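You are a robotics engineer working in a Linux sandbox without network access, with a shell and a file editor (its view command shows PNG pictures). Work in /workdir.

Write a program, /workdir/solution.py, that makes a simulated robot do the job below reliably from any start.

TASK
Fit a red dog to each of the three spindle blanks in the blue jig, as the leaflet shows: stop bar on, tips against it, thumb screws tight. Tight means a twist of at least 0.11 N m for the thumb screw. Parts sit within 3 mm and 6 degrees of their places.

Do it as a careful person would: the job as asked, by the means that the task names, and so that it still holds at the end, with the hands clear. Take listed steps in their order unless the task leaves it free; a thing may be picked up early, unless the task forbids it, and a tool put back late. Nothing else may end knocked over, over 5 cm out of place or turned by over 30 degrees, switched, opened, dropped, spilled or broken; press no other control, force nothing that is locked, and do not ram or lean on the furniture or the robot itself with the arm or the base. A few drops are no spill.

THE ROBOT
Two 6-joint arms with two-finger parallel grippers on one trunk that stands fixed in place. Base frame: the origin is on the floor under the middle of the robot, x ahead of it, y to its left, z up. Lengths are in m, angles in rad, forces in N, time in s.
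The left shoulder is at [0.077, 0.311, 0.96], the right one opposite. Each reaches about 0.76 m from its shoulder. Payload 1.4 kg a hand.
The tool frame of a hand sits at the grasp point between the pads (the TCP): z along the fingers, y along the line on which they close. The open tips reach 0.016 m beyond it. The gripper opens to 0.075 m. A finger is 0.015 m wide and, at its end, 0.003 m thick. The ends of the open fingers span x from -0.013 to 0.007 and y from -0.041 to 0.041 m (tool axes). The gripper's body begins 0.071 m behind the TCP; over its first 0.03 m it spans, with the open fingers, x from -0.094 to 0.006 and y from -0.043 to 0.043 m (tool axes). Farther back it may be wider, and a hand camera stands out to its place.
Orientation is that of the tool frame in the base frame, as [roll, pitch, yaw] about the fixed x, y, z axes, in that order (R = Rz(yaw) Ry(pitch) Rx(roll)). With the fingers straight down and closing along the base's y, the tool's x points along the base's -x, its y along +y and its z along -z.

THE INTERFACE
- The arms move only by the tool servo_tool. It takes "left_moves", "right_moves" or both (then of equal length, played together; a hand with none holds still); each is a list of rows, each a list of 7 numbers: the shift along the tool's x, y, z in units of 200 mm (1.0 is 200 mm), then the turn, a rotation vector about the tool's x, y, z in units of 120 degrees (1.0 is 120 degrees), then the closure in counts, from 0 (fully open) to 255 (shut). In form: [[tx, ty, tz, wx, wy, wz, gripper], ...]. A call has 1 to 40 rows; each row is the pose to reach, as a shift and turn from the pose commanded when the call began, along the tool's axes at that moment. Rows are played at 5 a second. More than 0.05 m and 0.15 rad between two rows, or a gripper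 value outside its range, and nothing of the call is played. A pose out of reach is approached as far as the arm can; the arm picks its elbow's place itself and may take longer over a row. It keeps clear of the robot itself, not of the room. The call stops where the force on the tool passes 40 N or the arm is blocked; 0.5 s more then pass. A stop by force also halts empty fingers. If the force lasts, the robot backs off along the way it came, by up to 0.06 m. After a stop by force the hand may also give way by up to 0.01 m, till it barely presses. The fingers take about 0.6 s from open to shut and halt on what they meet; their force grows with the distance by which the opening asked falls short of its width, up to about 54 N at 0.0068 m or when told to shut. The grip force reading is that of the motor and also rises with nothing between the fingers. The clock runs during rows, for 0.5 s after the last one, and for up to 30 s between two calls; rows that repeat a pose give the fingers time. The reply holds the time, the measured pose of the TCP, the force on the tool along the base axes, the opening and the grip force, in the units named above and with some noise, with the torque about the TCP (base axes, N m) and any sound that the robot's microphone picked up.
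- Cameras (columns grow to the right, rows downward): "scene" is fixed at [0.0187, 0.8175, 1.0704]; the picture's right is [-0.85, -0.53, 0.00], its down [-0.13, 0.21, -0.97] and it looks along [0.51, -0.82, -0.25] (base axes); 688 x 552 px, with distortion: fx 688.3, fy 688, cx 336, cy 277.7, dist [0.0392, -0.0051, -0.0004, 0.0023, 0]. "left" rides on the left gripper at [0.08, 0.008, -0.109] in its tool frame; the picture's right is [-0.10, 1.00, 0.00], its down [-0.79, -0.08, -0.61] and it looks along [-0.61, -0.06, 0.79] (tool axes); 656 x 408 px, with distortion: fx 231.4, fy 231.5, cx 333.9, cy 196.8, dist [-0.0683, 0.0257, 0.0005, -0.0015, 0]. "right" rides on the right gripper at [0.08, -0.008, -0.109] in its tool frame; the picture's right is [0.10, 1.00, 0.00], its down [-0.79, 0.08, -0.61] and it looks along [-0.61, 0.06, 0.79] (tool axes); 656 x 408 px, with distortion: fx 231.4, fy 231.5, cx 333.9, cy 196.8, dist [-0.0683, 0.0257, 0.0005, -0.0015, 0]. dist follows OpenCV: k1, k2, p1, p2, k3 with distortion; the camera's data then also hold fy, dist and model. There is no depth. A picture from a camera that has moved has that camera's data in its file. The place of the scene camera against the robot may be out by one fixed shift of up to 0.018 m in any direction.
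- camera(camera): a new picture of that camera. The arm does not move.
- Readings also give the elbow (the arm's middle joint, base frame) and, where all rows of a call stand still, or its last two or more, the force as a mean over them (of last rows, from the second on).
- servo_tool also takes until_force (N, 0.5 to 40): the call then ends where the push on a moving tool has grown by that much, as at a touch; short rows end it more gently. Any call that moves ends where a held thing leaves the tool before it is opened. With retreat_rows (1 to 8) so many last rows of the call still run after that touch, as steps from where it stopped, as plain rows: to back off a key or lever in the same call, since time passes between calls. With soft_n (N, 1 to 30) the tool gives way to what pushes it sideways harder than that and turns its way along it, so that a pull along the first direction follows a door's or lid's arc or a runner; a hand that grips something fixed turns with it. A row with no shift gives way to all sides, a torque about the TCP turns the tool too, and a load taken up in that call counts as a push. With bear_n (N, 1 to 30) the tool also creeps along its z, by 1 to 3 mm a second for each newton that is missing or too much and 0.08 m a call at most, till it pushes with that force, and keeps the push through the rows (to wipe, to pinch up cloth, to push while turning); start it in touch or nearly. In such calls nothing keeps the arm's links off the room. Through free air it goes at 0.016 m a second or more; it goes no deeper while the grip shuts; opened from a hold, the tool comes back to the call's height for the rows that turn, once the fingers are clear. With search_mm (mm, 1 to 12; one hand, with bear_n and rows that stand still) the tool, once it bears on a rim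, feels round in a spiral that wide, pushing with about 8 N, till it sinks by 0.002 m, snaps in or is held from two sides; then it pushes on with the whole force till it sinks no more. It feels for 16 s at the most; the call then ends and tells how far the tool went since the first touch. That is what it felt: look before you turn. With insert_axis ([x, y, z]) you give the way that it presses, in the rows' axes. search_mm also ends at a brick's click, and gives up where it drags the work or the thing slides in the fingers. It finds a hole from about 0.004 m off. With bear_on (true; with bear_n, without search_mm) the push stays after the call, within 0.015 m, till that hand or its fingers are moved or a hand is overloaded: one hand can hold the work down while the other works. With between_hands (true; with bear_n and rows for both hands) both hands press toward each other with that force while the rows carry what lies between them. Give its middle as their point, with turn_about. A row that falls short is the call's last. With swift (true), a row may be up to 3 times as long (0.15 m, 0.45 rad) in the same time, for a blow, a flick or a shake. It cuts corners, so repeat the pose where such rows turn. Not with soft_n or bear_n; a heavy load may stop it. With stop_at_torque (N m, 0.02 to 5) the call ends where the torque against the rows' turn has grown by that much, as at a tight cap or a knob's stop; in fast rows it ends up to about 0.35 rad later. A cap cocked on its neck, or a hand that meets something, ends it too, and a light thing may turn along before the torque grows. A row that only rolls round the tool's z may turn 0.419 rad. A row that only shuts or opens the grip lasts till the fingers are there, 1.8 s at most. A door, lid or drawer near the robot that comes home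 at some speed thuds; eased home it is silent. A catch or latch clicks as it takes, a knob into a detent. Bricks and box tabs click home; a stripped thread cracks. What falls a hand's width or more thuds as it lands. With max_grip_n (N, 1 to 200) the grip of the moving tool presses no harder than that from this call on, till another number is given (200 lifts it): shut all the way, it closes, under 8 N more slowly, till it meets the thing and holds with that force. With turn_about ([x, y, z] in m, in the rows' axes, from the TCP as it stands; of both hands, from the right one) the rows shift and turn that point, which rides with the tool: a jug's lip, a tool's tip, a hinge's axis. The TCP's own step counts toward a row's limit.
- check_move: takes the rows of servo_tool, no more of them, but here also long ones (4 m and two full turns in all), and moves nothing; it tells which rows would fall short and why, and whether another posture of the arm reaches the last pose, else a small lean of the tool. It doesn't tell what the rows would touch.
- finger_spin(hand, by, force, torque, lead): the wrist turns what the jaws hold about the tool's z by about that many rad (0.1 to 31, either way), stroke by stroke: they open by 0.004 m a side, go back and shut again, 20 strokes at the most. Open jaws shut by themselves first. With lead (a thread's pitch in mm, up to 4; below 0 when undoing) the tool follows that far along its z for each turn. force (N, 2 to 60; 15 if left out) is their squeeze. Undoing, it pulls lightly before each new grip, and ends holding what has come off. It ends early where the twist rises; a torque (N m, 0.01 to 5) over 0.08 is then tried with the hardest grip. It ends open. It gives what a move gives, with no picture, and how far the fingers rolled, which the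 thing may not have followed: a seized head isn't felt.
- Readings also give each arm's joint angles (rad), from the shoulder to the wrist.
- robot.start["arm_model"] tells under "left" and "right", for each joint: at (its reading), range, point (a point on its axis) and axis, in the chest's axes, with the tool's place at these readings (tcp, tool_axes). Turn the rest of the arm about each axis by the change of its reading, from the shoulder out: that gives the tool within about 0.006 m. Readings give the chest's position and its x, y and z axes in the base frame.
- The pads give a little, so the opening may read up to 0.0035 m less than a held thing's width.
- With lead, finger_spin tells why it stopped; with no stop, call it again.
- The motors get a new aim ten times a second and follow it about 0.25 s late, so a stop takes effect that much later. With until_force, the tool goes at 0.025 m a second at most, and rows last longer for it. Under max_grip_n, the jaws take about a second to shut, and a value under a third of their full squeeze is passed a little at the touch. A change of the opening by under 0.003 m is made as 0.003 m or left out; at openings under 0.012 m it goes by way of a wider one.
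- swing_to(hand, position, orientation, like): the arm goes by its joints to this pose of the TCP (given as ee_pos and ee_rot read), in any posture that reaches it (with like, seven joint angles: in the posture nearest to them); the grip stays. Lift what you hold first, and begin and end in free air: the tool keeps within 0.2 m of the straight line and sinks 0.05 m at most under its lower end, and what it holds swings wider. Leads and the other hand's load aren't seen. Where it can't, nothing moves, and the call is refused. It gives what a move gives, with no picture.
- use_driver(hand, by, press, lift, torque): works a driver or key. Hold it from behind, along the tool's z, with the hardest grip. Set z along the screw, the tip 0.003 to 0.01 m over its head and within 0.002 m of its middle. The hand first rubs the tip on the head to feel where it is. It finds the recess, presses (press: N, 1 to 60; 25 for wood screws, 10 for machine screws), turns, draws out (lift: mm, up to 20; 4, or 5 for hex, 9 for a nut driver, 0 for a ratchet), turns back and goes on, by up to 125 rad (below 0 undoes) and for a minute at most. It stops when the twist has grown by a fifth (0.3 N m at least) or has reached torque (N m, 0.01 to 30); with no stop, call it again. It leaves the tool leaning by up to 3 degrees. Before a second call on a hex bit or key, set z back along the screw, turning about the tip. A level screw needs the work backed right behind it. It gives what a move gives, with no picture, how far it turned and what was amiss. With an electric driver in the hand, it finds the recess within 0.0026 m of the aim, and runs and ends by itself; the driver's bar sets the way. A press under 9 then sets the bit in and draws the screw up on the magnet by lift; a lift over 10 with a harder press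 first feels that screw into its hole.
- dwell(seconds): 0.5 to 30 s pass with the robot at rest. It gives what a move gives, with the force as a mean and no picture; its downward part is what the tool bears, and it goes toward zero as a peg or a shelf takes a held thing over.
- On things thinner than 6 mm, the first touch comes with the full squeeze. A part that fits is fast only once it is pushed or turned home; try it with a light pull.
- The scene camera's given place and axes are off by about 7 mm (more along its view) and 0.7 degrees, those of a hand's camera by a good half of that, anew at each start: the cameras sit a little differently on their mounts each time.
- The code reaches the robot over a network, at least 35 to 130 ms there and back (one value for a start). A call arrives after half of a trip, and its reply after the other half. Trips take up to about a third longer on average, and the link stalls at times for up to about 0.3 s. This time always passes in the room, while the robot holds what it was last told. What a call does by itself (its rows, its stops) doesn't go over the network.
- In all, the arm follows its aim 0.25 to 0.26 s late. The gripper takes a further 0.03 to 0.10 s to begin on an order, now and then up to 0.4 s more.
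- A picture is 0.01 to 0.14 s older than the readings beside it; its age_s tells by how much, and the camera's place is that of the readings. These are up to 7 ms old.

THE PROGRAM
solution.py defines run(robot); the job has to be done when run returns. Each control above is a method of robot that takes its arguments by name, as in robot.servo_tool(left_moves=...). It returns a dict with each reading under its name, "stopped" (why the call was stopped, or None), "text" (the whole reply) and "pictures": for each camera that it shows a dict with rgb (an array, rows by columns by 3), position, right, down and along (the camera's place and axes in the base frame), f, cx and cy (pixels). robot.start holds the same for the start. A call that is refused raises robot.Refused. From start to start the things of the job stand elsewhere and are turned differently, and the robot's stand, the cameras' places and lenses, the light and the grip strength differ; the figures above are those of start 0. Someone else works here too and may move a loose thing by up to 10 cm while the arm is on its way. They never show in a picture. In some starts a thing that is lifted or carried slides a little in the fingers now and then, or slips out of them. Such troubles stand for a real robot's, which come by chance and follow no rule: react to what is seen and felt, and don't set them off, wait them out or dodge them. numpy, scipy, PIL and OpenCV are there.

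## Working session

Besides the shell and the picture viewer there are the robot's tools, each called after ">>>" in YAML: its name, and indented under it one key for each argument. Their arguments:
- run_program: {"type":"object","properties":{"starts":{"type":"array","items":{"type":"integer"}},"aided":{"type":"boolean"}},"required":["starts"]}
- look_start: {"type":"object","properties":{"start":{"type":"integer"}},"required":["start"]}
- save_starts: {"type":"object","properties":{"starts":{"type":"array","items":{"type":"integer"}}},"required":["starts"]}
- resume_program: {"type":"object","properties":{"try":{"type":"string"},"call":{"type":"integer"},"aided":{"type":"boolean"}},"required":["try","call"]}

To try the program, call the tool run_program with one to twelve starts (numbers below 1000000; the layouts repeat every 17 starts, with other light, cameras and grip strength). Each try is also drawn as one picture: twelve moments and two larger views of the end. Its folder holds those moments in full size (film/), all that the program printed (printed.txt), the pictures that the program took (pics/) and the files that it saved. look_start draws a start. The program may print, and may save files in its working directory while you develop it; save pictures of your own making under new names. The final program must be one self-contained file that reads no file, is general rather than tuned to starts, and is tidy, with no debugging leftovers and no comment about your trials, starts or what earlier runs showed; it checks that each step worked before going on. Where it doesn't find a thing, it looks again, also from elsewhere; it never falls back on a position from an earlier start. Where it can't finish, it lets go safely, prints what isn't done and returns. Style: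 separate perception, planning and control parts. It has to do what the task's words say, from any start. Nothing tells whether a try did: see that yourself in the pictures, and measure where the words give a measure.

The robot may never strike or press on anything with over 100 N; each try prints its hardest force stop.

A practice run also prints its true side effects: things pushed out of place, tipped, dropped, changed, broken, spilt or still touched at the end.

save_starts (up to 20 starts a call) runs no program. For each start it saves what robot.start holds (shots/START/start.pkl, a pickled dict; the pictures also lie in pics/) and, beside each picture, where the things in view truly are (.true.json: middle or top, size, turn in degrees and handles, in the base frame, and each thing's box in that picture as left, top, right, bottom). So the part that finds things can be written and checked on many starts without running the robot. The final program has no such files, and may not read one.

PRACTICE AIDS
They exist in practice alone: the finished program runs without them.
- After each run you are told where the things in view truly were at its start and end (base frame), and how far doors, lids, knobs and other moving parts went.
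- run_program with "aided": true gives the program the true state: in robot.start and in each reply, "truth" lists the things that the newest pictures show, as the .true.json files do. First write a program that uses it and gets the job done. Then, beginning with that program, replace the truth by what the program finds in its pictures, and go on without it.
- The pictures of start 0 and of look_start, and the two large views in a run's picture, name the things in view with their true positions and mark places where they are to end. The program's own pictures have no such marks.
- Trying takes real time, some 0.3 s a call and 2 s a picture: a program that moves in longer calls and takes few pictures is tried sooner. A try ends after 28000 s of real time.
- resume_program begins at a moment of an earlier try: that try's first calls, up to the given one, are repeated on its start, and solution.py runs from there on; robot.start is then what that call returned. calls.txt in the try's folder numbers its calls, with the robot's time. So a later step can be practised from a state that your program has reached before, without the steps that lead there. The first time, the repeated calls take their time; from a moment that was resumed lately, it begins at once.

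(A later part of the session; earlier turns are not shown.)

```bash
cd /workdir; cat src/40_scene.py src/50_paths.py
```

```text
# ======================================================================================
# Perception: the things on the table
# ======================================================================================

@dataclass
class Kind:
    """What to expect of a kind of thing: number, colour, and the ways in which it can lie."""
    count: int
    colour: str
    attitudes: tuple = (np.eye(4),)
    period: float = 360 * DEG
    area: float = 0.0


FITTINGS = {'jig': Kind(1, 'blue', area=0.004), 'leaflet': Kind(1, 'white', area=0.01),
            'dog board': Kind(1, 'wood', area=0.006), 'blank board': Kind(1, 'wood', area=0.006)}
PARTS = {'bar': Kind(1, 'yellow', (np.eye(4), turn(Y, 90 * DEG)), 180 * DEG, 4e-4),
         'dog': Kind(3, 'red', (np.eye(4), turn(Y, 90 * DEG)), 360 * DEG, 8e-5),
         'screw': Kind(3, 'yellow', tuple(turn(Y, np.array([0, 45, 70, 93, 180]) * DEG)),
                       360 * DEG, 8e-5),
         'blank': Kind(3, 'steel', (turn(Y, 90 * DEG),), 360 * DEG, 3e-4)}
BOARDS = ('dog board', 'blank board')
WORK_AREA = np.array([(0.16, -0.62), (0.95, 0.66)])
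SETTLED = stiffness(np.array([0.02, 0.02, 0.3]) * DEG, np.array([1, 1, 0.02]) * MM)
STRAYING_CAMERA = stiffness(0.6 * DEG, 3 * MM)
ON_TABLE = stiffness(np.array([0.02, 0.02, 10]) * DEG, np.array([15, 15, 0.02]) * MM)


def on_level(shot, pixel, height):
    ray = shot.ray(pixel)
    return shot.eye + ray * (height - shot.eye[2]) / min(ray[2], -1e-3)


def in_work_area(point):
    return bool(np.all((point[:2] > WORK_AREA[0]) & (point[:2] < WORK_AREA[1])))


def best_few(guesses, count, distance, angle):
    """The best rated of (rating, pose) pairs, leaving out those that are nearly alike."""
    kept = []
    for _, pose in sorted(guesses, key=lambda guess: -guess[0]):
        twists = [twist_between(pose, other) for other in kept]
        if all(norm(t[:3]) > angle or norm(t[3:]) > distance for t in twists):
            kept.append(pose)
            if len(kept) == count:
                break
    return kept


def try_poses(shots, kind, poses, offsets, scenery, slack):
    """Rates each pose at the best of some offsets."""
    guesses = []
    for pose in poses:
        ratings = rate_guesses(shots, Thing(kind, pose), offsets, scenery, slack)
        guesses.append((ratings.max(), shift(offsets[ratings.argmax()]) @ pose))
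    return guesses


class Scene:
    """All that is known to be on the table; a held part is not among it."""

    def __init__(self):
        self.things = []

    def all(self, *kinds):
        return [thing for thing in self.things if thing.kind in kinds]

    def one(self, kind):
        return next(iter(self.all(kind)), None)

    def others(self, *things):
        return [thing for thing in self.things if thing not in things]

    def blobs(self, shot, kind, height):
        """Area and middle pixel of the patches of a kind's colour that nothing known explains."""
        alike = [thing for thing in self.things
                 if thing.kind == 'leaflet' or kind.colour in thing.shape.colours
                 or (kind.colour == 'steel' and thing.kind == 'jig')]
        mask = shot.colour(kind.colour) & ~shot.covered & ~shot.silhouette(alike + shot.bystanders, 4)
        mask = cv2.morphologyEx(mask.astype(np.uint8), cv2.MORPH_CLOSE, np.ones((3, 3)))
        _, _, boxes, middles = cv2.connectedComponentsWithStats(mask)
        found = []
        for count, pixel in zip(boxes[1:, cv2.CC_STAT_AREA], middles[1:]):
            if count > 25:
                point = on_level(shot, pixel, height)
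                depth = (point - shot.eye) @ shot.pose[:3, 2]
                if in_work_area(point) and count * (depth / shot.lens[0, 0]) ** 2 > kind.area:
                    found.append((count, pixel))
        return found

    def close_in(self, shot, name, pose, scenery):
        """Fits the jig, a board or the leaflet to one picture, from within a centimetre."""
        near = np.arange(-12, 13, 2) * MM
        _, pose = max(try_poses([shot], name, pose @ turn(Z, np.arange(-6, 7, 2) * DEG),
                                grid(near, near, [0]), scenery, 2), key=lambda guess: guess[0])
        fit = align([shot], [Thing(name, pose)], [ON_TABLE], scenery, (8, 6, 4, 3, 2, 2),
                    [10 * ROUGH_CAMERA])
        enough = fit.support[0] / (fit.support[0] + 0.05 * len(SHAPES[name].points))
        seen = inv(fit.poses[0]) @ fit.poses[1]
        colours = colour_match([shot], Thing(name, shot.pose @ seen), scenery)
        return fit.match[0] * enough * min(1.0, 0.5 + min(colours.values())), pose, seen

    def find_fittings(self, names, shot):
        """Looks for the jig, or for the boards, in each near patch of their colour."""
        height, wide = TABLE_TOP + 0.02, np.arange(-90, 91, 9) * MM
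        for _, pixel in sorted(self.blobs(shot, FITTINGS[names[0]], height),
                               key=lambda blob: -blob[0])[:3]:
            anchor = np.r_[on_level(shot, pixel, height)[:2], TABLE_TOP]
            if all(self.one(name) for name in names) or norm(anchor - shot.eye) > 0.5:
                continue
            rated = []
            for name in names:
                looks = 'full ' + name if name in BOARDS else name
                poses = (shift(anchor) @ turn(Z, np.arange(0, 360, 8) * DEG)
                         @ shift(-SHAPES[name].middle * [1, 1, 0]))
                coarse = try_poses([shot], looks, poses, grid(wide, wide, [0]), self.things, 5)
                poses = best_few(coarse, 5, 1.0, 20 * DEG)
                rated += [(*self.close_in(shot, looks, pose, self.things)[:2], name)
                          for pose in poses + [pose @ turn(Z, np.pi) for pose in poses[:2]]]
            rated.sort(key=lambda entry: -entry[0])
            quality, pose, name = rated[0]
            runner_up = max(rival for rival, other, kind in rated
                            if kind != name or other[:3, 0] @ pose[:3, 0] < 0.9)
            self.note('fitting', name, quality, [(round(runner_up,2),)])
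            if quality > max(0.62, runner_up + 0.06) and not self.one(name):
                self.things.append(Thing(name, pose))

    def find_leaflet(self, shots):
        """Looks for the white sheet that stands behind the work."""
        behind = grid((0.75, 0.85), np.arange(-0.4, 0.41, 0.1), TABLE_TOP + np.array([0, 0.1, 0.2]))
        views = sorted(shots, key=lambda shot: -shot.cells(shot.pixels(behind))[2].sum())[:9]
        poses = shift([0.75, 0, TABLE_TOP]) @ turn(Z, np.arange(-35, 36, 5) * DEG)
        offsets = grid(np.arange(-150, 151, 8), np.arange(-400, 401, 12), [0]) * MM
        guesses = try_poses(views, 'leaflet', poses, offsets, self.things, 5)
        fits = [align(views, [Thing('leaflet', pose)], [ON_TABLE], self.things, (12, 9, 7, 5, 4, 3))
                for pose in best_few(guesses, 4, 0.03, 2 * DEG)]
        fit = max(fits, key=lambda fit: fit.match[0])
        self.note('leaflet', fit.match, fit.support, len(views))
        if fit.match[0] > 0.55:
            self.things.append(Thing('leaflet', fit.poses[-1]))

    def note(self, *a):
        pass

    def sight(self, shot, fitting, spread):
        """A fitting's pose as one picture shows it, for the calibration; None if unclear."""
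        scenery = self.others(fitting)
        wide = np.linspace(-spread, spread, 2 * round(spread / 0.006) + 1)
        guesses = try_poses([shot], fitting.kind, fitting.pose @ turn(Z, np.array([-5, 0, 5]) * DEG),
                            grid(wide, wide, [0]), scenery, 4)
        quality, _, seen = max((self.close_in(shot, fitting.kind, pose, scenery)
                                for pose in best_few(guesses, 2, 0.012, 1)), key=lambda e: e[0])
        self.note('sight', shot.side, fitting.kind, round(quality, 2))
        if quality < 0.58:
            return None
        fit = align([shot], [fitting.at(shot.pose @ seen)], [FIXED], (), (3, 2), [ROUGH_CAMERA])
        return Sighting(shot.readings, fitting, inv(fit.poses[0]) @ shot.pose @ seen, fit.weights[0])

    def register(self, shots):
        """Corrects the camera poses by the jig and the boards, and forgets a board that has gone."""
        marks = self.all('jig', 'dog board', 'blank board')
        fit = align(shots, marks, [FIXED if m.kind == 'jig' else SETTLED for m in marks],
                    self.others(*marks))
        gone = [mark for mark, match, support in zip(marks, fit.match, fit.support)
                if mark.kind != 'jig' and match < 0.35 and support > 0.4 * len(mark.shape.points)]
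        if gone:
            self.things = self.others(*gone)
            for shot in shots:
                self.find_fittings(BOARDS, shot)
            return
        for shot, pose, weight in zip(shots, fit.poses, fit.weights):
            shot.pose, shot.weight = pose, weight

    def measure(self, shots, part, weight=FREE, reaches=(5, 3, 2, 2)):
        """Fits a part; gives its pose, the quality of the fit and the edge points behind it."""
        scenery = self.others(part)
        fit = align(shots, [part], [weight], scenery, reaches)
        colour = colour_match(shots, part.at(fit.poses[-1]), scenery)[PARTS[part.kind].colour]
        return fit.poses[-1], fit.match[0] * min(1.0, colour + 0.2), fit.support[0]

    def locate(self, shot, scenery=()):
        """Corrects a camera's pose by the jig, what is seated on it and the boards."""
        marks = self.all('jig', *BOARDS) + [thing for thing in self.things if thing.seated]
        scenery, start = self.others(*marks) + list(scenery), shot.pose
        weights = [SETTLED if mark.kind in BOARDS else FIXED for mark in marks]

        def fit_from(pose):
            shot.pose = pose
            fit = align([shot], marks, weights, scenery, (6, 4, 3, 2, 2), [STRAYING_CAMERA])
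            return fit.match @ fit.support / (fit.support.sum() + 10), fit

        fits = [fit_from(start)]
        if fits[0][0] < 0.75:
            offsets = grid(*[np.arange(-14, 15, 2) * MM] * 3)
            ratings = sum(rate_guesses([shot], mark, offsets, self.others(mark), 2) for mark in marks[:3])
            fits += map(fit_from, best_few(zip(ratings, shift(-offsets) @ start), 3, 0.005, 1))
        match, fit = max(fits, key=lambda entry: entry[0])
        self.note('locate', shot.side, [m for m, _ in fits], fit.support, twist_between(start, fit.poses[0]))
        shot.pose, shot.weight = (fit.poses[0], fit.weights[0]) if match > 0.5 else (start, STRAYING_CAMERA)

    def track(self, shots, part, weight, others=()):
        """Fits a part from where it is expected, else from the best of some other poses."""
        scenery = self.others(part)
        fits = [align(shots, [part], [weight], scenery, (3, 3, 2, 2))]
        if fits[0].match[0] < 0.85:
            near = np.arange(-6, 7, 1.5) * MM
            guesses = try_poses(shots, part.kind, [part.pose, *others], grid(near, near, near), scenery, 1)
            fits += [align(shots, [part.at(pose)], [weight], scenery, (3, 3, 2, 2))
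                     for pose in best_few(guesses, 4, 0.002, 3 * DEG)]
        fit = max(fits, key=lambda fit: fit.match[0] * fit.support[0] / (fit.support[0] + 10))
        self.note('track', part.kind, [(f.match[0].round(2), f.support[0]) for f in fits], twist_between(part.pose, fit.poses[-1]))
        if fit.match[0] < 0.5 or fit.support[0] < 20:
            return False
        part.pose = fit.poses[-1]
        for shot, pose in zip(shots, fit.poses):
            shot.pose = pose
        return True

    def spot(self, shot, pixel, shots, colour):
        """The point on a pixel's ray that has a colour in all pictures that show it."""
        points = np.array([on_level(shot, pixel, TABLE_TOP + h) for h in np.arange(4, 110, 2) * MM])
        free = np.min([t.shape.distances(carry(inv(t.pose), points), 0.05)
                       for t in self.all(*FITTINGS) + [FURNITURE]], axis=0)
        votes = np.where(unhidden(shot.eye, points, self.all(*FITTINGS)) & (free > 2 * MM), 0, -9.0)
        votes -= np.abs(free - 11 * MM) / 0.05
        for other in shots:
            row, column, inside = other.cells(other.pixels(points))
            density = other.cached(colour, lambda: cv2.GaussianBlur(
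                other.colour(colour).astype(np.float32), (0, 0), 4))
            seen = inside & unhidden(other.eye, points, self.all(*FITTINGS))
            votes += np.where(seen, density[row, column], 0.3)
        return points[votes.argmax()]

    def part_guesses(self, name, anchor, shots):
        kind, guesses = PARTS[name], []
        long = SHAPES[name].size > 0.05
        around = np.arange(-4, 5, 2) * MM
        for attitude in kind.attitudes:
            upright_screw = name == 'screw' and abs(attitude[2, 2]) > 0.99
            yaws = np.arange(0, 1e-3 if upright_screw else kind.period, (6 if long else 15) * DEG)
            for pose in shift(anchor) @ turn(Z, yaws) @ attitude:
                lengthwise = pose[:3, np.argmax(SHAPES[name].high - SHAPES[name].low)]
                slides = np.arange(-48, 49, 4) * MM if long else np.arange(-12, 13, 4) * MM \
                    if name == 'dog' else np.zeros(1)
                offsets = (slides[:, None, None] * lengthwise
                           + grid(around, around, around[::2])).reshape(-1, 3)
                guesses += try_poses(shots, name, [pose], offsets, self.things, 3 if long else 1)
        return best_few(guesses, 5, 0.01, 25 * DEG)

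    def adopt(self, name, poses, shots):
        """Takes in the best fit from some first guesses, if it is good."""
        fits = [self.measure(shots, Thing(name, pose), reaches=(7, 5, 3, 2, 2)) for pose in poses]
        pose, quality, support = max(fits, key=lambda fit: fit[1] * fit[2] / (fit[2] + 30))
        good = quality > 0.45 and support > 50
        if good:
            self.things.append(Thing(name, pose))
        return good

    def find_parts(self, name, shots, wanted):
        """Looks for parts of a kind until the scene has the wanted number."""
        kind, tried = PARTS[name], []
        for _ in range(8):
            if len(self.all(name)) >= wanted:
                return
            blobs = sorted(((count, shot, pixel) for shot in shots
                            for count, pixel in self.blobs(shot, kind, TABLE_TOP + 0.02)),
                           key=lambda blob: -blob[0])
            anchors = (self.spot(shot, pixel, shots, kind.colour) for _, shot, pixel in blobs)
            anchor = next((a for a in anchors if all(norm(a - b) > 0.012 for b in tried)), None)
            if anchor is None:
                return
            tried.append(anchor)
            views = self.best_views(anchor, shots)
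            self.adopt(name, self.part_guesses(name, anchor, views), views)

    def best_views(self, point, shots, count=3):
        """The nearest shots that show a point."""
        showing = [shot for shot in shots if shot.cells(shot.pixels(point))[2]
                   and unhidden(shot.eye, point[None] + 5 * MM * Z, self.all(*FITTINGS))[0]]
        return sorted(showing or shots, key=lambda shot: norm(shot.eye - point))[:count]

    def find_racked_blanks(self, shots, wanted):
        board = self.one('blank board')
        for y in (-50, 0, 50) if board else ():
            place = board.pose @ shift(np.array([0, y, 30]) * MM) @ turn(Y, 90 * DEG)
            taken = any(norm(b.middle - place[:3, 3]) < 0.03 for b in self.all('blank'))
            if not taken and len(self.all('blank')) < wanted:
                views = self.best_views(place[:3, 3], shots)
                slides = np.arange(-30, 31, 2)[:, None] * MM * place[:3, 2]
                guesses = try_poses(views, 'blank', [place, place @ turn(X, np.pi)], slides,
                                    self.things, 1)
                self.adopt('blank', [pose for _, pose in guesses], views)

    def update(self, shots, wanted):
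        """Brings the scene up to date with new pictures; wanted tells the parts not in a hand."""
        self.register(shots)
        for part in self.all(*PARTS):
            views = [shot for shot in shots if norm(shot.eye - part.middle) < 0.32]
            if views and not part.seated:
                pose, quality, support = self.measure(views, part)
                if support > 80 and quality < 0.35:
                    self.things.remove(part)
                elif support > 80 and quality > 0.5 and len(views) > 1:
                    part.pose = pose
        self.find_racked_blanks(shots, wanted['blank'])
        for name in PARTS:
            self.find_parts(name, shots, wanted[name])
# ======================================================================================
# Planning: clearance, routes and viewpoints
# ======================================================================================

WIDE_OPEN = 0.075
JOINT_MARGIN = 0.1
ARMS_APART = 0.035


def resample(chain, waypoints, stride, swing):
    """Joint angles along waypoints, in even steps of at most a stride and a swing of the tool."""
    waypoints = np.array(waypoints)
    fine = np.concatenate([np.linspace(a, b, int(np.abs(b - a).max() / 0.1) + 1, endpoint=False)
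                           for a, b in zip(waypoints, waypoints[1:])] + [waypoints[-1:]])
    poses = chain.tool(fine)
    twists = twist_between(poses[:-1], poses[1:])
    effort = np.r_[0, np.cumsum(np.maximum(norm(twists[:, 3:], axis=1) / stride,
                                           norm(twists[:, :3], axis=1) / swing) + 1e-9)]
    marks = np.linspace(0, effort[-1], int(np.ceil(effort[-1])) + 1)
    return np.array([np.interp(marks, effort, column) for column in fine.T]).T


def straight(start, end):
    """Poses along a straight line from one pose to another."""
    twist = twist_between(start, end)
    count = int(max(norm(twist[3:]) / 0.004, norm(twist[:3]) / 0.04)) + 2
    return np.array([nudge(start, twist * share) for share in np.linspace(0, 1, count)])


def rest_joints(chain):
    return chain.joints(shift([0.26, 0.44 * chain.sign, 1.0]) @ FINGERS_DOWN)


class Mover:
    """An arm as the planner sees it: with its opening and its load, among obstacles."""

    def __init__(self, chain, gap, obstacles, other_arm, load=None):
        self.chain, self.obstacles, self.other_arm = chain, obstacles, other_arm
        self.things = hand_things(np.eye(4), gap) + ([load] if load else [])
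        self.points = skin_of(self.things)

    def room(self, joints, limit):
        _, elbow, wrist, _, tool = self.chain.links(joints)
        links = skin_of([Thing('forearm', elbow), Thing('wrist', wrist)])
        points = np.r_[carry(tool, self.points), links]
        return min(distances(points, self.obstacles, limit).min(),
                   distances(points, self.other_arm, limit + 2 * ARMS_APART).min() - ARMS_APART)

    def rough_rooms(self, tools, limit):
        """An upper bound of the room at many tool poses, by a few points of the hand."""
        few = self.points[ConvexHull(self.points).vertices[::4]]
        points = (few @ np.swapaxes(tools[:, :3, :3], 1, 2) + tools[:, None, :3, 3]).reshape(-1, 3)
        rooms = np.minimum(distances(points, self.obstacles, limit),
                           distances(points, self.other_arm, limit + 2 * ARMS_APART) - ARMS_APART)
        return rooms.reshape(len(tools), -1).min(1)

    def is_clear(self, waypoints, margin):
        """Whether a path keeps a margin, or else the room that its nearer end has."""
        path = resample(self.chain, waypoints, 0.012, 0.08)
        places = self.chain.tool(path)[:, :3, 3]
        ends = [(places[k], self.room(path[k], margin)) for k in (0, -1)]
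        for joints, place in zip(path[1:-1], places[1:-1]):
            needed = min(room - MM + 0.3 * norm(place - end) for end, room in ends)
            if self.room(joints, margin) < min(needed, margin - MM):
                return False
        return True

    def route(self, start, end):
        """Joint waypoints of a clear path, raised or drawn in as far as it takes."""
        def raised(joints, angle):
            return np.clip(joints + [0, -angle, 0, angle, 0, 0], JOINT_LOW + 0.05, JOINT_HIGH - 0.05)

        def drawn_in(joints):
            return np.r_[joints[0], rest_joints(self.chain)[1:]]

        lifts = sorted(itertools.product((0, 0.06, 0.12, 0.2, 0.3, 0.45), repeat=2), key=sum)
        options = [[start, raised(start, first), raised(end, last), end] for first, last in lifts]
        for lift in (0.1, 0.25, 0.45):
            for middle in ([drawn_in(start)], [drawn_in(end)], [drawn_in(start), drawn_in(end)]):
                options.append([start, raised(start, lift), *middle, raised(end, lift), end])
        for margin in (0.022, 0.012):
            for waypoints in options:
                if self.is_clear(waypoints, margin):
                    return waypoints
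        raise Setback('no clear path')


def viewpoints(mover, mount, here, probes, reach, eyes=(), margin=0.03):
    """Joint angles, best first, from which a hand camera sees some points well.

    reach is the range of distances; the view is to differ from those of some other eyes.
    """
    random, count = np.random.default_rng(len(eyes)), 40000
    target = probes.mean(0)
    tilt, bearing = random.uniform(0, 65 * DEG, count), random.uniform(-np.pi, np.pi, count)
    tools = (turn(Z, bearing) @ turn(Y, tilt) @ turn(Z, random.uniform(-np.pi, np.pi, count))
             @ FINGERS_DOWN)
    aside, above = random.uniform(-0.7, 0.7, count), random.uniform(0.05, 0.6, count)
    sight = np.einsum('nij,nj->ni', (tools @ mount)[:, :3, :3],
                      unit(np.c_[aside, -above, np.ones(count)]))
    distance = random.uniform(*reach, count)
    tools[:, :3, 3] = target - sight * distance[:, None] - (tools @ mount)[:, :3, 3]
    cameras, joints = tools @ mount, mover.chain.joints(tools)
    cost = 12 * distance + 0.3 * np.abs(joints - here).max(1) + 0.3 * tilt
    cost += np.abs(aside) * 0.7 + np.abs(above - 0.4) + 0.7 * sight[:, 2]
    for eye in eyes:
        cost += 3 * np.exp(-(angle_between(-sight, eye - target) / (45 * DEG)) ** 2)
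    usable = np.nonzero((joint_room(joints) > JOINT_MARGIN) & (sight[:, 2] < -0.35)
                        & (tools[:, 2, 3] > TABLE_TOP + margin + 0.02))[0]
    usable, rated = usable[mover.rough_rooms(tools[usable], margin) >= margin], []
    for k in usable[np.argsort(cost[usable])][:1000]:
        tool, eye = tools[k], cameras[k, :3, 3]
        if mover.room(joints[k], margin) >= margin:
            own = [thing.at(tool @ thing.pose) for thing in mover.things if thing.kind != 'camera']
            local = carry(inv(cameras[k]), probes)
            seen = (np.abs(local[:, :2]) < local[:, 2:] * [1.25, 0.78]).all(1)
            seen &= unhidden(eye, probes, own + mover.obstacles + mover.other_arm)
            rated.append((cost[k] + 5 * (1 - seen.mean()), k))
            if len(rated) == 200 or (len(rated) > 5 and min(rated)[0] < cost[k]):
                break
    return [joints[k] for _, k in sorted(rated)[:6]]
```

```bash
cd /workdir; cat src/55_grips.py
```

```text
# ======================================================================================
# Planning: grips and places
# ======================================================================================

@dataclass
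class Grips:
    """Ways to hold a part: tool poses in the part's frame, widths, costs and the points held."""
    poses: np.ndarray
    widths: np.ndarray
    costs: np.ndarray
    points: np.ndarray = None


def grips_around(*spots, flips=(0, np.pi)):
    """Grips from all sides at (point, closing axis, width, depths, cost) spots, given in mm.

    A depth tells how far beyond the TCP the point lies; the deeper in the jaws, the better.
    """
    rows = []
    for point, axis, width, depths, cost in spots:
        point = np.array(point) * MM
        frame = shift(point) @ turn(np.cross(Y, axis), 90 * DEG)
        for depth, flip, angle in itertools.product(depths, flips, np.arange(0, 360, 6) * DEG):
            pad = np.array([min(0.35 * depth - 2, 2), 0, depth]) * MM
            rows.append((frame @ turn(Y, angle) @ turn(Z, flip) @ shift(-pad), width * MM,
                         cost + 0.008 * (depth ** 2 - min(depths) ** 2), point))
    return Grips(*map(np.array, zip(*rows)))


SCREW_TIP = HEAD_HEIGHT / 2 - SCREW_LENGTH
GRIPS = {
    'bar': grips_around(*[((0, y, 0), axis, width, (6, 10, 15), abs(y) / 30)
                          for y in (0, 15, -15, 35, -35) for axis, width in ((X, 16), (Z, 22))]),
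    'dog': grips_around(((0, 0, 2), X, 11.8, (3, 5, 7, 10, 13), 0),
                        ((0, 0, 0), Y, 24.2, (6, 9, 12), 2), ((0, 0, 13), Y, 14.1, (9, 12), 1.5)),
    'blank': grips_around(*[((0, 0, z), Y, 8, (5, 8, 11, 13), abs(z) / 50)
                            for z in (-40, -25, -13, -10, -7, -4, -1, 15, 32)],
                          ((0, 0, 59), Y, 11.6, (7, 11), 1.5), flips=[0]),
    'screw': grips_around(((0, 0, 0), Y, 21.8, (5, 7, 9, 11, 13), 0),
                          *[((0, 0, z), Y, 5, (10, 13), 2) for z in (-17, -23)],
                          ((0, 0, -12), Y, 10.4, (8, 11, 13), 2),
                          ((0, 0, -11.8), Z, SCREW_LENGTH, (9, 12), 3), flips=[0])}
ROLLS = turn(Z, np.arange(0, 360, 6) * DEG)
SYMMETRIES = {'bar': turn(np.array([0 * X, X, Y, Z]), np.pi), 'dog': ROLLS[::30],
              'blank': ROLLS, 'screw': ROLLS}

# A part that the jaws meet askew comes square with them as they shut: turns that it may take.
SKEWS = {'bar': grid([0], (-25, -17, -9, 0, 9, 17, 25), (-48, -36, -24, -12, 0, 12, 24, 36, 48)) * DEG,
         'dog': grid([0], [-12, 0, 12], [-20, -10, 0, 10, 20]) * DEG,
         'blank': np.zeros((1, 3)), 'screw': np.zeros((1, 3))}


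def hand_samples():
    """Points on the shut hand, sparser away from the tips, and their travel per metre of opening."""
    points = skin_of(hand_things(np.eye(4), 0))
    spread = skin_of(hand_things(np.eye(4), 1)) - points
    spacing = np.select([points[:, 2] > -0.012, points[:, 2] > -0.04], [0.003, 0.007], 0.014)
    cells = np.c_[(points / spacing[:, None]).round(), spread[:, 1], spacing]
    corners = ConvexHull(points + 0.02 * spread).vertices
    kept = np.union1d(np.unique(cells, axis=0, return_index=True)[1], corners)
    return points[kept], spread[kept]


HAND_POINTS, HAND_SPREAD = hand_samples()
HAND_ALLOWANCE = 0.04 * np.maximum(norm(HAND_POINTS, axis=1) - 0.02, 0)
HAND_CORNERS = ConvexHull(HAND_POINTS + 0.02 * HAND_SPREAD).vertices
LEAST_ROOM, AMPLE_ROOM = 1.0 * MM, 4 * MM
SIDE_ROOM = 4.5 * MM
TOUCH = 0.6 * MM
HOVER = 0.03


def hand_rooms(tools, gaps, obstacles):
    """The clearance of a hand at each of some tool poses, with an opening for each."""
    local = HAND_POINTS + gaps[:, None, None] * HAND_SPREAD
    points = local @ np.swapaxes(tools[:, :3, :3], 1, 2) + tools[:, None, :3, 3] + TOUCH * Z
    rooms = distances(points.reshape(-1, 3), obstacles, 0.015).reshape(len(tools), -1)
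    return (rooms - HAND_ALLOWANCE).min(1)


def way_out(tools):
    """The direction nearest to straight up in which open jaws can leave a part."""
    closing = tools[..., :3, 1]
    return unit(Z - closing * closing[..., 2:])


def posture_costs(chain, tools):
    """What speaks against tool poses: infinite where the arm cannot take them over the table."""
    lowest = (tools[..., 2, :3] @ (HAND_POINTS + 0.02 * HAND_SPREAD)[HAND_CORNERS].T).min(-1)
    usable = (tools[..., 2, 2] < -0.35) & (lowest + tools[..., 2, 3] > TABLE_TOP)
    room = np.full(usable.shape, -1.0)
    room[usable] = joint_room(chain.joints(tools[usable]))
    costs = 4 * np.maximum(0.35 - room, 0) + 0.6 * (1 + tools[..., 2, 2])
    return np.where(room > JOINT_MARGIN / 2, costs, np.inf)


def roomiest(paths, gaps, costs, obstacles):
    """Of some paths of an open hand, with their costs, the best one and its cost with clearance."""
    best, least = None, np.inf
    order = np.argsort(costs)[:min(np.isfinite(costs).sum(), 24)]
    for batch in np.array_split(order, [2, 8]):
        batch = batch[costs[batch] < least]
        rooms = np.full(len(batch), AMPLE_ROOM)
        for stage in range(paths.shape[1]):
            fit = rooms > LEAST_ROOM
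            if fit.any():
                rooms[fit] = np.minimum(rooms[fit], hand_rooms(
                    paths[batch[fit], stage], gaps[batch[fit]], obstacles))
        for k, room in zip(batch, rooms):
            total = costs[k] + 2 * (AMPLE_ROOM - room) ** 2 / (AMPLE_ROOM - LEAST_ROOM) ** 2
            if room > LEAST_ROOM and total < least:
                best, least = k, total
    return best, least


def with_ways_out(tools):
    """Each tool pose, and poses on the way out from it."""
    steps = np.array([0, 0.3, 0.6, 1])[:, None] * HOVER * way_out(tools)[:, None]
    return shift(steps) @ tools[:, None]


class Pickups:
    """The ways in which an arm can take up a part, for each of its grips."""

    def __init__(self, chain, part, obstacles):
        self.chain, self.part, self.obstacles = chain, part, obstacles
        self.grips, skews = GRIPS[part.kind], SKEWS[part.kind]
        pivots = shift(self.grips.points)[:, None]
        turns = ROLLS if SYMMETRIES[part.kind] is ROLLS else turn(skews)
        self.tools = part.pose @ pivots @ turns @ (inv(pivots) @ self.grips.poses[:, None])
        slope = np.abs(self.tools[..., 2, 1])
        self.askew = (np.where(slope < 0.72, 1.5 * slope ** 2, np.inf)
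                      + 6 * np.sum(skews ** 2, axis=1) + 2 * norm(skews, axis=1))
        self.costs = posture_costs(chain, self.tools) + self.askew
        self.best = functools.cache(self.find_best)

    def find_best(self, number):
        """Tool pose, opening and cost of the best way to take a grip."""
        usable = np.isfinite(self.costs[number])
        tools = self.tools[number, usable]
        local = carry(self.part.pose, SKINS[self.part.kind][0]) - tools[:, None, :3, 3]
        x, y, z = np.moveaxis(local @ tools[:, :3, :3], -1, 0)
        between = (z < 0.017) & (x < 0.008) & (x > 0.9 * z - 0.021)
        low, high = np.where(between, y, 1).min(1), np.where(between, y, -1).max(1)
        tools, widths = tools @ shift((low + high)[:, None] / 2 * Y), high - low
        fouled = np.any((z < -0.055) & (x < 0.015), axis=1) | (widths < 0)
        if len(SKEWS[self.part.kind]) == 1:
            fouled |= np.abs(widths - self.grips.widths[number]) > MM
        costs = np.where(fouled, np.inf, posture_costs(self.chain, tools) + self.askew[number, usable])
        tools, gaps = np.r_[tools, tools], np.r_[widths + 2 * SIDE_ROOM, widths + SIDE_ROOM]
        costs = np.where(gaps < WIDE_OPEN, np.r_[costs, costs + 1], np.inf)
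        k, cost = roomiest(with_ways_out(tools), gaps, costs, self.obstacles)
        return (None, None, cost) if k is None else (tools[k], gaps[k], cost)


@dataclass
class Place:
    """Where a part is to go: its poses on the way in, from hovering to home.

    The part may be let go as much as drop above its home.
    """
    kind: str
    way: np.ndarray
    grip_costs: object = None
    drop: float = 0.0

    @property
    def pose(self):
        return self.way[-1]

    def nearest(self, pose):
        """The symmetry of the part that brings its home pose nearest to a pose."""
        turns = SYMMETRIES[self.kind]
        if turns is ROLLS:
            local = inv(self.pose) @ pose
            return turn(Z, np.arctan2(local[1, 0] - local[0, 1], local[0, 0] + local[1, 1]))
        return turns[np.argmin(norm(twist_between(self.pose @ turns, pose)[:, :3], axis=1))]


class Deliveries:
    """The ways in which an arm can bring a part to a place, for each of some grips."""

    def __init__(self, chain, place, grips, obstacles, leeway=0.0):
        self.place, self.grips, self.obstacles = place, grips, obstacles
        self.drop = leeway * place.drop
        self.ways = place.way @ SYMMETRIES[place.kind][:, None]
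        tools = self.ways[:, [0, -1]] @ grips.poses[:, None, None]
        self.costs = posture_costs(chain, tools).max(-1)
        if place.grip_costs:
            self.costs += place.grip_costs(tools[:, :, -1], self.ways[:, -1], self.costs)
        self.best = functools.cache(self.find_best)

    def find_best(self, number):
        """The part's poses on the best way in with a grip, and the cost."""
        tools = self.ways @ self.grips.poses[number]
        paths = np.concatenate([with_ways_out(shift(self.drop * Z) @ tools[:, -1]), tools[:, :-1]], 1)
        gaps = np.full(len(tools), self.grips.widths[number] + SIDE_ROOM)
        k, cost = roomiest(paths, gaps, self.costs[number], self.obstacles)
        return None if k is None else self.ways[k], cost


@dataclass
class Transfer:
    """How to take a part: tool pose, opening, the expected hold, and where it is to go."""
    tool: np.ndarray
    opening: float
    grip: np.ndarray
    width: float
    place: Place
    cost: float


def best_transfer(pickups, deliveries, limit=np.inf):
    """The best grip that both takes a part up and brings it to a place, if there is one."""
    grips, best = pickups.grips, None
    reach_costs = pickups.costs.min(1)
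    bounds = grips.costs + reach_costs + deliveries.costs.min(1)
    for number in np.argsort(bounds)[:300]:
        if bounds[number] >= limit:
            break
        cost = grips.costs[number] + deliveries.best(number)[1]
        if cost + reach_costs[number] < limit:
            tool, opening, taking = pickups.best(number)
            if cost + taking < limit:
                best = Transfer(tool, opening, grips.poses[number], grips.widths[number],
                                deliveries.place, cost + taking)
                limit = best.cost - 0.1
    return best


# How a part may be set down to be taken anew: as it is let go, as it comes to rest, and the cost.
RESTS = {'bar': [(0 * X, 0 * X, 0), (90 * DEG * X, 90 * DEG * X, 4)],
         'dog': [(90 * DEG * Y, 90 * DEG * Y, 0)], 'blank': [(89 * DEG * Y, 89 * DEG * Y, 0)],
         'screw': [(70 * DEG * Y, 70 * DEG * Y, 0), (90 * DEG * Y, 90 * DEG * Y, 1),
                   (112 * DEG * Y, 90 * DEG * Y, 3)]}
REGRIP_COST = 3.0


def free_spots(chain, part, obstacles):
    """Two spots on the table, within easy reach, with room for a part and a hand."""
    spots = grid(np.arange(0.26, 0.6, 0.02), np.arange(-0.54, 0.55, 0.02), [TABLE_TOP + 0.008])
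    room = distances(spots, [thing for thing in obstacles if thing is not FURNITURE], 0.15)
    costs = (20 * np.abs(norm((spots - chain.base[:3, 3])[:, :2], axis=1) - 0.36)
             + 40 * np.maximum(part.shape.size + 0.06 - room, 0) + 2 * norm(spots - part.middle, axis=1))
    costs[room < part.shape.size + 0.015] = np.inf
    first = spots[costs.argmin()]
    costs[norm(spots - first, axis=1) < 0.1] = np.inf
    return first, spots[costs.argmin()]


def on_table(kind, spot, attitude):
    lowest = carry(attitude, SKINS[kind][0])[:, 2].min()
    return shift([*spot[:2], TABLE_TOP - lowest]) @ attitude


def staging_places(chains, part, deliveries, obstacles, limit=np.inf):
    """Places on the table from which a part can be taken anew, with their costs, the best first."""
    places = []
    for chain, onward in zip(chains, deliveries):
        if np.isfinite(onward.costs.min()):
            for spot, yaw, (let_go, at_rest, cost) in itertools.product(
                    free_spots(chain, part, obstacles), np.arange(0, 360, 45) * DEG, RESTS[part.kind]):
                rested = part.at(on_table(part.kind, spot, turn(Z, yaw) @ turn(at_rest)))
                second = best_transfer(Pickups(chain, rested, obstacles), onward, limit - cost)
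                pose = on_table(part.kind, spot, turn(Z, yaw) @ turn(let_go))
                places.append((cost + REGRIP_COST + (second.cost if second else 3 * REGRIP_COST),
                               Place(part.kind, lowering(pose, 30))))
    return sorted(places, key=lambda entry: entry[0])


def plan_transfer(chains, part, place, obstacles):
    """The arm and the transfer that bring a part to a place, or to a spot where it can be taken anew."""
    grips, best, limit = GRIPS[part.kind], None, np.inf
    pickups = [Pickups(chain, part, obstacles) for chain in chains]
    deliveries = [Deliveries(chain, place, grips, obstacles) for chain in chains]
    for k in range(len(chains)):
        transfer = best_transfer(pickups[k], deliveries[k], limit)
        if transfer:
            best, limit = (k, transfer), transfer.cost
    if limit < REGRIP_COST + 3:
        return best
    for cost, aside in staging_places(chains, part, deliveries, obstacles, limit):
        for k, chain in enumerate(chains):
            if cost + 1 < limit and np.isfinite(pickups[k].costs.min()):
                first = best_transfer(pickups[k], Deliveries(chain, aside, grips, obstacles), limit - cost)
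                if first:
                    best, limit = (k, first), first.cost + cost - 0.3
    if best is None:
        raise Setback('there is no way to grip the %s' % part.kind)
    return best


def lowering(pose, *heights):
    return shift(np.array(heights + (0,))[:, None] * MM * Z) @ pose


def bar_place(jig):
    home = jig.pose @ shift(np.array([0, PIN_Y, PIN_BLOCK_TOP + 11]) * MM) @ turn(Z, 90 * DEG)
    return Place('bar', lowering(home, 48, 35), drop=8 * MM)


def dog_place(jig, slot):
    home = jig.pose @ shift(np.array([slot, 0, BORE_HEIGHT]) * MM) @ turn(Z, 90 * DEG)
    return Place('dog', lowering(home, 54, 41), drop=12 * MM)


BLANK_STROKE = 27.0


def blank_place(jig, slot):
    middle = np.array([slot, PIN_Y - 8 - BLANK_LENGTH / 2, BLANK_HEIGHT]) * MM
    home = jig.pose @ shift(middle) @ turn(X, 90 * DEG)
    laid = home @ shift(BLANK_STROKE * MM * Z)

    def between_plates(tools, parts, costs):
        along = np.einsum('gsj,sj->gs', tools[..., :3, 3] - parts[:, :3, 3], parts[:, :3, 2])
        return np.where((along > -0.02) & (along < 0.04), 0, 2)

    return Place('blank', np.r_[lowering(laid, 25), [home]], between_plates)


SCREW_START, SCREW_END = 7.0, 12.4


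def screw_pose(dog, depth):
    """The pose of a screw whose tip is some mm below the top of a dog."""
    return dog.pose @ shift((DOG_TOP - SCREW_TIP - depth) * MM * Z)


def screw_place(dog):
    def on_head(tools, parts, costs):
        return np.where(norm(tools[..., :3, 3] - parts[:, :3, 3], axis=-1) < 0.0115, 0, np.inf)

    return Place('screw', lowering(screw_pose(dog, SCREW_START), 24), on_head)


TURNING_GAP = 2 * (HEAD_RADIUS * MM + SIDE_ROOM)
LONGEST_STROKE = 24


def plan_strokes(chain, dog, obstacles):
    """Tool poses, in the screw's frame, of the best clockwise stroke on its head, and their merit."""
    best, most = None, 0.0
    ends = np.array([screw_pose(dog, depth) for depth in (SCREW_START - 2, SCREW_END + 2)])
    for tilt in np.arange(-48, 49, 8) * DEG:
        grips = ROLLS[::-1] @ turn(Y, np.pi + tilt) @ shift(np.array([0, 0, -8]) * MM)
        tools = ends[:, None] @ grips
        costs = posture_costs(chain, tools).max(0)
        free = costs < 1.0
        if free.any():
            free[free] = hand_rooms(tools[1, free], np.full(free.sum(), TURNING_GAP), obstacles) > AMPLE_ROOM
        for first in np.nonzero(free)[0]:
            run = (first + np.arange(LONGEST_STROKE + 1)) % len(grips)
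            run = run[np.cumprod(free[run]) > 0]
            merit = (len(run) - 1) * (1 - 0.5 * costs[run].mean()) * (1 - 0.3 * abs(tilt))
            if merit > most:
                best, most = grips[run], merit
    return best, most
```

```bash
cd /workdir; cat src/60_control.py src/70_cell.py src/75_handling.py
```

```text
# ======================================================================================
# Control
# ======================================================================================

BACKLASH = np.array([2.0, 1.2, 0.6, 0.4, 1.0, 0.5]) / 1000
JOINT_LAG = np.array([2.0, 12.5, 7.0, 6.5, 5.5, 3.7]) / 1000 + BACKLASH
JOINT_STIFFNESS = np.array([80, 80, 80, 10, 10, 10])
ROW_LIMIT = 40
WEIGHTS = {'bar': 1.3, 'dog': 0.6, 'blank': 0.65, 'screw': 0.35}


class Link:
    """The robot and its newest readings."""

    def __init__(self, robot):
        self.robot, self.reply = robot, robot.start


class Arm:
    """Moves one arm along true joint angles, making up for its offsets and its friction."""

    def __init__(self, link, side):
        self.link, self.side = link, side
        mount = inv(read_pose(link.reply, side)) @ picture_pose(link.reply['pictures'][side])
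        self.calibration = Calibration(side, mount)
        self.ideal = self.calibration.ideal
        self.senses = np.zeros(6)
        self.aim, self.opening = self.readings, WIDE_OPEN
        self.trim = np.eye(4)
        self.load = None

    def reading(self, name):
        return np.asarray(self.link.reply[self.side + '_' + name], float)

    @property
    def chain(self):
        return self.calibration.chain.moved(self.trim)

    @property
    def readings(self):
        """The motors' angles less the backlash, in the senses in which they last turned."""
        return self.ideal.joints(read_pose(self.link.reply, self.side)) - BACKLASH * self.senses

    @property
    def joints(self):
        readings = self.readings
        return readings + self.calibration.errors(readings)

    @property
    def pose(self):
        return self.chain.tool(self.joints)

    @property
    def gap(self):
        return float(self.reading('finger_gap'))

    def held(self):
        """The load, where it is now."""
        return self.load.at(self.pose @ self.load.pose)

    def things(self):
        return arm_things(self.chain, self.joints, self.gap)

    def readings_at(self, joints):
        return joints - self.calibration.errors(joints - self.calibration.offsets)

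    def trim_by(self, shot):
        """Takes a registered picture's word for where the hand is."""
        joints = shot.readings + self.calibration.errors(shot.readings)
        self.trim = shot.pose @ inv(self.calibration.chain.tool(joints) @ self.calibration.finger_mount)

    def resume_control(self):
        """Aims the arm at where it is, so that its aim is known again."""
        pose = read_pose(self.link.reply, self.side)
        self.aim = self.ideal.joints(pose)
        self.link.reply = self.link.robot.swing_to(
            hand=self.side, position=pose[:3, 3].tolist(),
            orientation=Rotation.from_matrix(pose[:3, :3]).as_euler('xyz').tolist())

    def play(self, aims, openings=None, **options):
        """Sends joint aims, one to a row; tells whether all were played without a stop."""
        steps, last = [], self.aim
        for aim, opening in zip(aims, np.broadcast_to(openings if openings is not None
                                                      else self.opening, len(aims))):
            steps += [(joints, opening) for joints in resample(self.ideal, [last, aim], 0.046, 0.138)[1:]]
            last = aim
        for first in range(0, len(steps), ROW_LIMIT):
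            back, rows = inv(self.ideal.tool(self.aim)), []
            for self.aim, self.opening in steps[first:first + ROW_LIMIT]:
                step = back @ self.ideal.tool(self.aim)
                spin = Rotation.from_matrix(step[:3, :3]).as_rotvec() / (120 * DEG)
                rows.append([*(step[:3, 3] / 0.2).tolist(), *spin.tolist(),
                             round(255 * (1 - float(self.opening) / WIDE_OPEN))])
            self.link.reply = self.link.robot.servo_tool(**{self.side + '_moves': rows}, **options)
            if self.link.reply['stopped'] or 'out of reach' in self.link.reply['text']:
                self.resume_control()
                return False
        return True

    def force_lead(self, joints, force=0.0, lever=np.zeros(3)):
        """How far the aim must lead the soft joints to bear the load and push at a lever's end."""
        force = np.ones(3) * force
        wrench = np.concatenate([np.cross(lever, force), force], -1)
        wrench[..., 5] += WEIGHTS[self.load.kind] if self.load else 0.0
        return (self.chain.jacobian(joints) @ wrench[..., None])[..., 0] / JOINT_STIFFNESS

    def leading(self, path, force):
        """Aims that lead the joints along a path, which begins where they are, against friction."""
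        wanted = self.readings_at(path)
        pushes = self.force_lead(path, force)
        lead, anchor, aims = np.clip(self.aim - wanted[0] - pushes[0], -JOINT_LAG, JOINT_LAG), wanted[0], []
        for joints, push in zip(wanted[1:], pushes[1:]):
            moving = np.abs(joints - anchor) > 0.0005
            self.senses = np.where(moving, np.sign(joints - anchor), self.senses)
            lead = np.where(moving, self.senses * JOINT_LAG, lead)
            anchor = np.where(moving, joints, anchor)
            aims.append(anchor + lead + push)
        return aims

    def obey(self, aims, **options):
        if not self.play(aims, **options):
            raise Setback('the %s arm was stopped' % self.side)

    def follow(self, *legs, stride=0.035, force=0.0):
        """Goes through lists of joint waypoints, and comes to rest after each."""
        path = [self.joints]
        for waypoints in legs:
            path += [*resample(self.chain, [path[-1], *waypoints], stride, min(12 * stride, 0.12))[1:]]
            path += path[-1:]
        self.obey(self.leading(np.array(path), force))

    def joints_for(self, poses):
        joints = self.chain.joints(poses)
        if joint_room(np.atleast_2d(joints)).min() < -0.1:
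            raise Setback('out of the %s arm\'s reach' % self.side)
        return joints

    def glide(self, *poses, stride=0.006, force=0.0):
        """Goes from tool pose to tool pose in straight lines, pushing with a force."""
        self.follow(*(self.joints_for(straight(start, end)[1:])
                      for start, end in zip((self.pose, *poses), poses)), stride=stride, force=force)

    def relax(self):
        """Stops pushing."""
        self.play([self.readings + self.force_lead(self.joints)] * 2)

    def push(self, forces, point):
        """Pushes from where the hand is with each of some forces in turn, at a point."""
        bearing = self.force_lead(self.joints)
        leads = self.force_lead(self.joints, np.array(forces), point - self.pose[:3, 3]) - bearing
        aims = self.readings + bearing + leads + JOINT_LAG * np.tanh(leads / JOINT_LAG)
        self.senses = np.where(np.abs(leads[-1]) > JOINT_LAG, np.sign(leads[-1]), self.senses)
        self.obey(aims)

    def picture(self, bystanders=()):
        picture = self.link.robot.camera(camera=self.side)['pictures'][self.side]
        readings = self.ideal.joints(picture_pose(picture) @ inv(self.calibration.given_mount))
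        shot = Shot(picture, self.side, readings - BACKLASH * self.senses, self.gap, list(bystanders))
        self.calibration.place(shot)
        shot.pose = self.trim @ shot.pose
        return shot

    def set_opening(self, opening, force=None):
        rows = 3 + int(abs(opening - self.gap) / 0.025)
        self.play([self.aim] * rows, opening, **({'max_grip_n': force} if force else {}))
# ======================================================================================
# The work cell: both arms among the things
# ======================================================================================

def patch(middle, half=0.08, height=0.05):
    """Points spread over a square above the table."""
    return grid(*[np.linspace(-half, half, 5)] * 2, [TABLE_TOP + height]) + np.r_[middle[:2], 0]


class Cell:
    """Moves the arms clear of everything, and keeps the scene up to date with their cameras."""

    def __init__(self, robot):
        link = Link(robot)
        self.arms = [Arm(link, side) for side in SIDES]
        self.scene = Scene()
        self.unseen = [Thing('unknown', np.eye(4))]

    def other(self, arm):
        return self.arms[arm is self.arms[0]]

    def mover(self, arm, extra=()):
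        other = self.other(arm)
        shunned = other.things() + list(extra) + ([other.held()] if other.load else [])
        return Mover(arm.chain, arm.gap, self.scene.things + self.unseen + [FURNITURE], shunned, arm.load)

    def travel(self, arm, joints):
        route = self.mover(arm).route(arm.joints, joints)
        arm.follow(route[1:])

    def park(self, arm):
        arm.trim = np.eye(4)
        if np.abs(arm.joints - rest_joints(arm.chain)).max() > 0.15:
            self.travel(arm, rest_joints(arm.chain))

    def shoot(self, arm):
        return arm.picture(self.other(arm).things())

    def point_camera(self, arm, probes, reach, eyes=(), keep_off=()):
        """Turns a camera on some points, from a side unlike those of some other eyes."""
        arm.trim = np.eye(4)
        for joints in viewpoints(self.mover(arm, keep_off), arm.calibration.mount, arm.joints,
                                 probes, reach, eyes):
            try:
                route = self.mover(arm).route(arm.joints, joints)
            except Setback:
                continue
            arm.follow(route[1:])
            arm.play([arm.aim])
            return
        raise Setback('no viewpoint for the %s camera' % arm.side)

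    def look(self, arm, probes, reach, earlier=()):
        self.point_camera(arm, probes, reach, [shot.eye for shot in earlier])
        return self.shoot(arm)

    def wanted(self):
        held = [arm.load.kind for arm in self.arms if arm.load]
        return {name: kind.count - held.count(name) for name, kind in PARTS.items()}

    def take_in(self, arm, shot):
        """Looks for the fittings not yet found, and calibrates the cameras on those in view."""
        own = arm.calibration
        own.place(shot)
        for names in (('jig',), BOARDS):
            if names == ('jig',) or len(own.sightings) > 2:
                self.scene.find_fittings(names, shot)
            for fitting in self.scene.all(*names):
                sighting = self.scene.sight(shot, fitting, 0.012 if len(own.sightings) > 3 else 0.06)
                if sighting:
                    own.sightings.append(sighting)
                    calibrate([each.calibration for each in self.arms])
                    own.place(shot)

    def survey_with(self, arm):
        """Calibrates one arm and its camera while it looks over its side of the table."""
        side, shots = np.array([1, arm.chain.sign]), []

        def look_at(middle, half, reach, earlier=()):
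            shots.append(self.look(arm, patch(middle, half), reach, earlier))
            return shots[-1]

        for opening, spot in ((0.02, (0.5, 0.1)), (0.045, (0.55, 0.0)), (WIDE_OPEN, (0.5, 0.25))):
            arm.set_opening(opening)
            look_at(spot * side, 0.08, (0.3, 0.4), shots)
        arm.calibration.fit_mount(shots)
        for shot in list(shots):
            self.take_in(arm, shot)
        for spot in ((0.5, -0.15), (0.45, 0.0), (0.62, 0.15), (0.4, 0.3)):
            if not self.scene.one('jig'):
                self.take_in(arm, look_at(spot * side, 0.08, (0.25, 0.4), shots))
        if not self.scene.one('jig'):
            raise Setback('the jig was not found')
        for _ in range(3):
            self.take_in(arm, look_at(self.scene.one('jig').middle, 0.06, (0.2, 0.3), shots[3:]))
        for spot in ((0.62, 0.25), (0.42, 0.38), (0.36, 0.12)):
            self.take_in(arm, look_at(spot * side, 0.08, (0.22, 0.35)))
        for spot in ((0.5, 0.2), (0.5, 0.35), (0.55, 0.1), (0.4, 0.25)):
            if not self.scene.one(BOARDS[arm.side == 'right']):
                self.take_in(arm, look_at(spot * side, 0.08, (0.22, 0.35), shots[6:]))
        self.park(arm)
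        return shots

    def survey(self):
        for arm in self.arms:
            arm.resume_control()
        shots = [shot for arm in self.arms for shot in self.survey_with(arm)]
        for shot in shots:
            self.arms[SIDES.index(shot.side)].calibration.place(shot)
        self.scene.find_leaflet(shots)
        self.scene.update(shots, self.wanted())
        if self.scene.one('leaflet'):
            self.unseen = []
# ======================================================================================
# Handling: taking parts up, carrying them and setting them down
# ======================================================================================

INSPECTED = stiffness(1.5 * DEG, 1.2 * MM)
HELD = stiffness(2 * DEG, 2 * MM)
IN_JAWS = stiffness(np.array([3, 12, 3]) * DEG, np.array([2.5, 0.6, 2.5]) * MM)
LIFT = {'bar': 0.035, 'dog': 0.05, 'blank': 0.03, 'screw': 0.035}


def probes_on(part):
    points = part.shape.points
    return carry(part.pose, points[::len(points) // 40])


class Handler(Cell):
    """Moves parts about the cell."""

    def nearest_arm(self, point):
        return min(self.arms, key=lambda arm: norm(arm.chain.base[:3, 3] - point))

    def inspect(self, part):
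        """Looks closely at a loose part; gives it as it lies now."""
        arm, shots = self.nearest_arm(part.middle), []
        self.park(self.other(arm))
        arm.set_opening(0.06)
        for _ in range(2):
            shots.append(self.look(arm, probes_on(part), (0.13, 0.25), shots))
        self.scene.register(shots)
        self.scene.things.remove(part)
        found = self.scene.adopt(
            part.kind, [part.pose] + self.scene.part_guesses(part.kind, part.pose[:3, 3], shots), shots)
        part = self.scene.things[-1]
        self.scene.update(shots, self.wanted())
        if not found or part not in self.scene.things:
            raise Setback('a part is not where it was')
        return part

    def take(self, arm, part, transfer):
        """Grips a part, steering by the hand's camera, and lifts it."""
        self.park(self.other(arm))
        approach, up = inv(part.pose) @ transfer.tool, way_out(transfer.tool)
        self.travel(arm, arm.joints_for(shift(HOVER * up) @ transfer.tool))
        arm.set_opening(transfer.opening)
        for height in (0.4 * HOVER, 0):
            shot = self.shoot(arm)
            self.scene.locate(shot)
            if not self.scene.track([shot], part, INSPECTED):
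                raise Setback('the %s is not where it was' % part.kind)
            arm.trim_by(shot)
            arm.glide(shift(height * up) @ part.pose @ approach)
        arm.set_opening(0)
        self.scene.things.remove(part)
        arm.load = part.at(inv(transfer.grip))
        self.scene.note('gap', arm.gap, transfer.width)
        arm.glide(shift(LIFT[part.kind] * Z) @ arm.pose)
        self.check_hold(arm)

    def check_hold(self, arm):
        """Sees how the load lies in the jaws."""
        shot = self.shoot(arm)
        shot.pose, shot.bystanders = arm.calibration.finger_mount, []
        near = np.arange(-6, 7, 1.5) * MM
        turns = turn(Y, np.arange(-24, 25, 6) * DEG)
        guesses = try_poses([shot], arm.load.kind, turns @ arm.load.pose, grid(near, [0], near), [], 1)
        fits = [align([shot], [arm.load.at(pose)], [IN_JAWS], shot_weights=[FIXED])
                for pose in [arm.load.pose] + best_few(guesses, 3, 0.003, 8 * DEG)]
        fit = max(fits, key=lambda fit: fit.match[0] * fit.support[0] / (fit.support[0] + 20))
        self.scene.note('hold', [(f.match[0].round(2), f.support[0]) for f in fits], twist_between(arm.load.pose, fit.poses[1]))
        arm.load.pose = fit.poses[1]

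    def way_in(self, arm, place):
        """The poses along which the arm can bring its load to a place, if it can."""
        hold = Grips(inv(arm.load.pose)[None], np.array([arm.gap]), np.zeros(1))
        return Deliveries(arm.chain, place, hold, self.scene.things + [FURNITURE], 1.0).best(0)[0]

    def bring(self, arm, way):
        """Carries the load to the start of its way in."""
        self.park(self.other(arm))
        self.travel(arm, arm.joints_for(way[0] @ inv(arm.load.pose)))

    def watch(self, arm, way):
        """Has the other camera watch the load on its way in, if it can."""
        helper, tools = self.other(arm), way @ inv(arm.load.pose)
        keep_off = [thing for tool in (tools[-1], shift(HOVER * Z) @ tools[0])
                    for thing in arm_things(arm.chain, arm.chain.joints(tool), arm.gap)]
        helper.set_opening(0.06)
        with contextlib.suppress(Setback):
            self.point_camera(helper, probes_on(arm.load.at(way[1])), (0.12, 0.36),
                              [(tools[1] @ arm.calibration.mount)[:3, 3]], keep_off)

    def both_shots(self, arm):
        """Pictures of both cameras, the arm's own first, placed by the jig."""
        shots = [self.shoot(arm), self.shoot(self.other(arm))]
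        for shot in shots:
            self.scene.locate(shot, [arm.held()] if arm.load else [])
        return shots

    def observe(self, arm, pressing=False):
        """Measures the load against the jig; unless the hand is bent by pressing, steers by that."""
        shots, trim = self.both_shots(arm), arm.trim
        arm.trim_by(shots[0])
        shots[1].bystanders, part = arm.things(), arm.held()
        slipped = arm.pose @ turn(Y, np.arange(-20, 21, 4) * DEG) @ arm.load.pose
        if not self.scene.track(shots, part, HELD, slipped):
            raise Setback('the %s is not in the hand as expected' % part.kind)
        if pressing:
            arm.trim = trim
        else:
            arm.load.pose = inv(arm.pose) @ part.pose
        return part.pose

    def move_load(self, arm, *poses, stride=0.004, force=0.0):
        arm.glide(*(pose @ inv(arm.load.pose) for pose in poses), stride=stride, force=force)

    def let_go(self, arm):
        """Opens the jaws a little and draws them off the part; gives the part."""
        part = arm.held()
        self.scene.things.append(part)
        arm.load = None
        arm.relax()
        arm.set_opening(arm.gap + SIDE_ROOM + MM)
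        arm.glide(shift(HOVER * way_out(arm.pose)) @ arm.pose)
        return part

    def set_aside(self, arm, places):
        """Lays the load on the table at the first of some places that the hold allows."""
        for place in places:
            way = self.way_in(arm, place)
            if way is not None:
                self.bring(arm, way)
                self.move_load(arm, way[-1], force=-Z)
                self.let_go(arm)
                return
        raise Setback('the %s cannot be laid down' % arm.load.kind)
```

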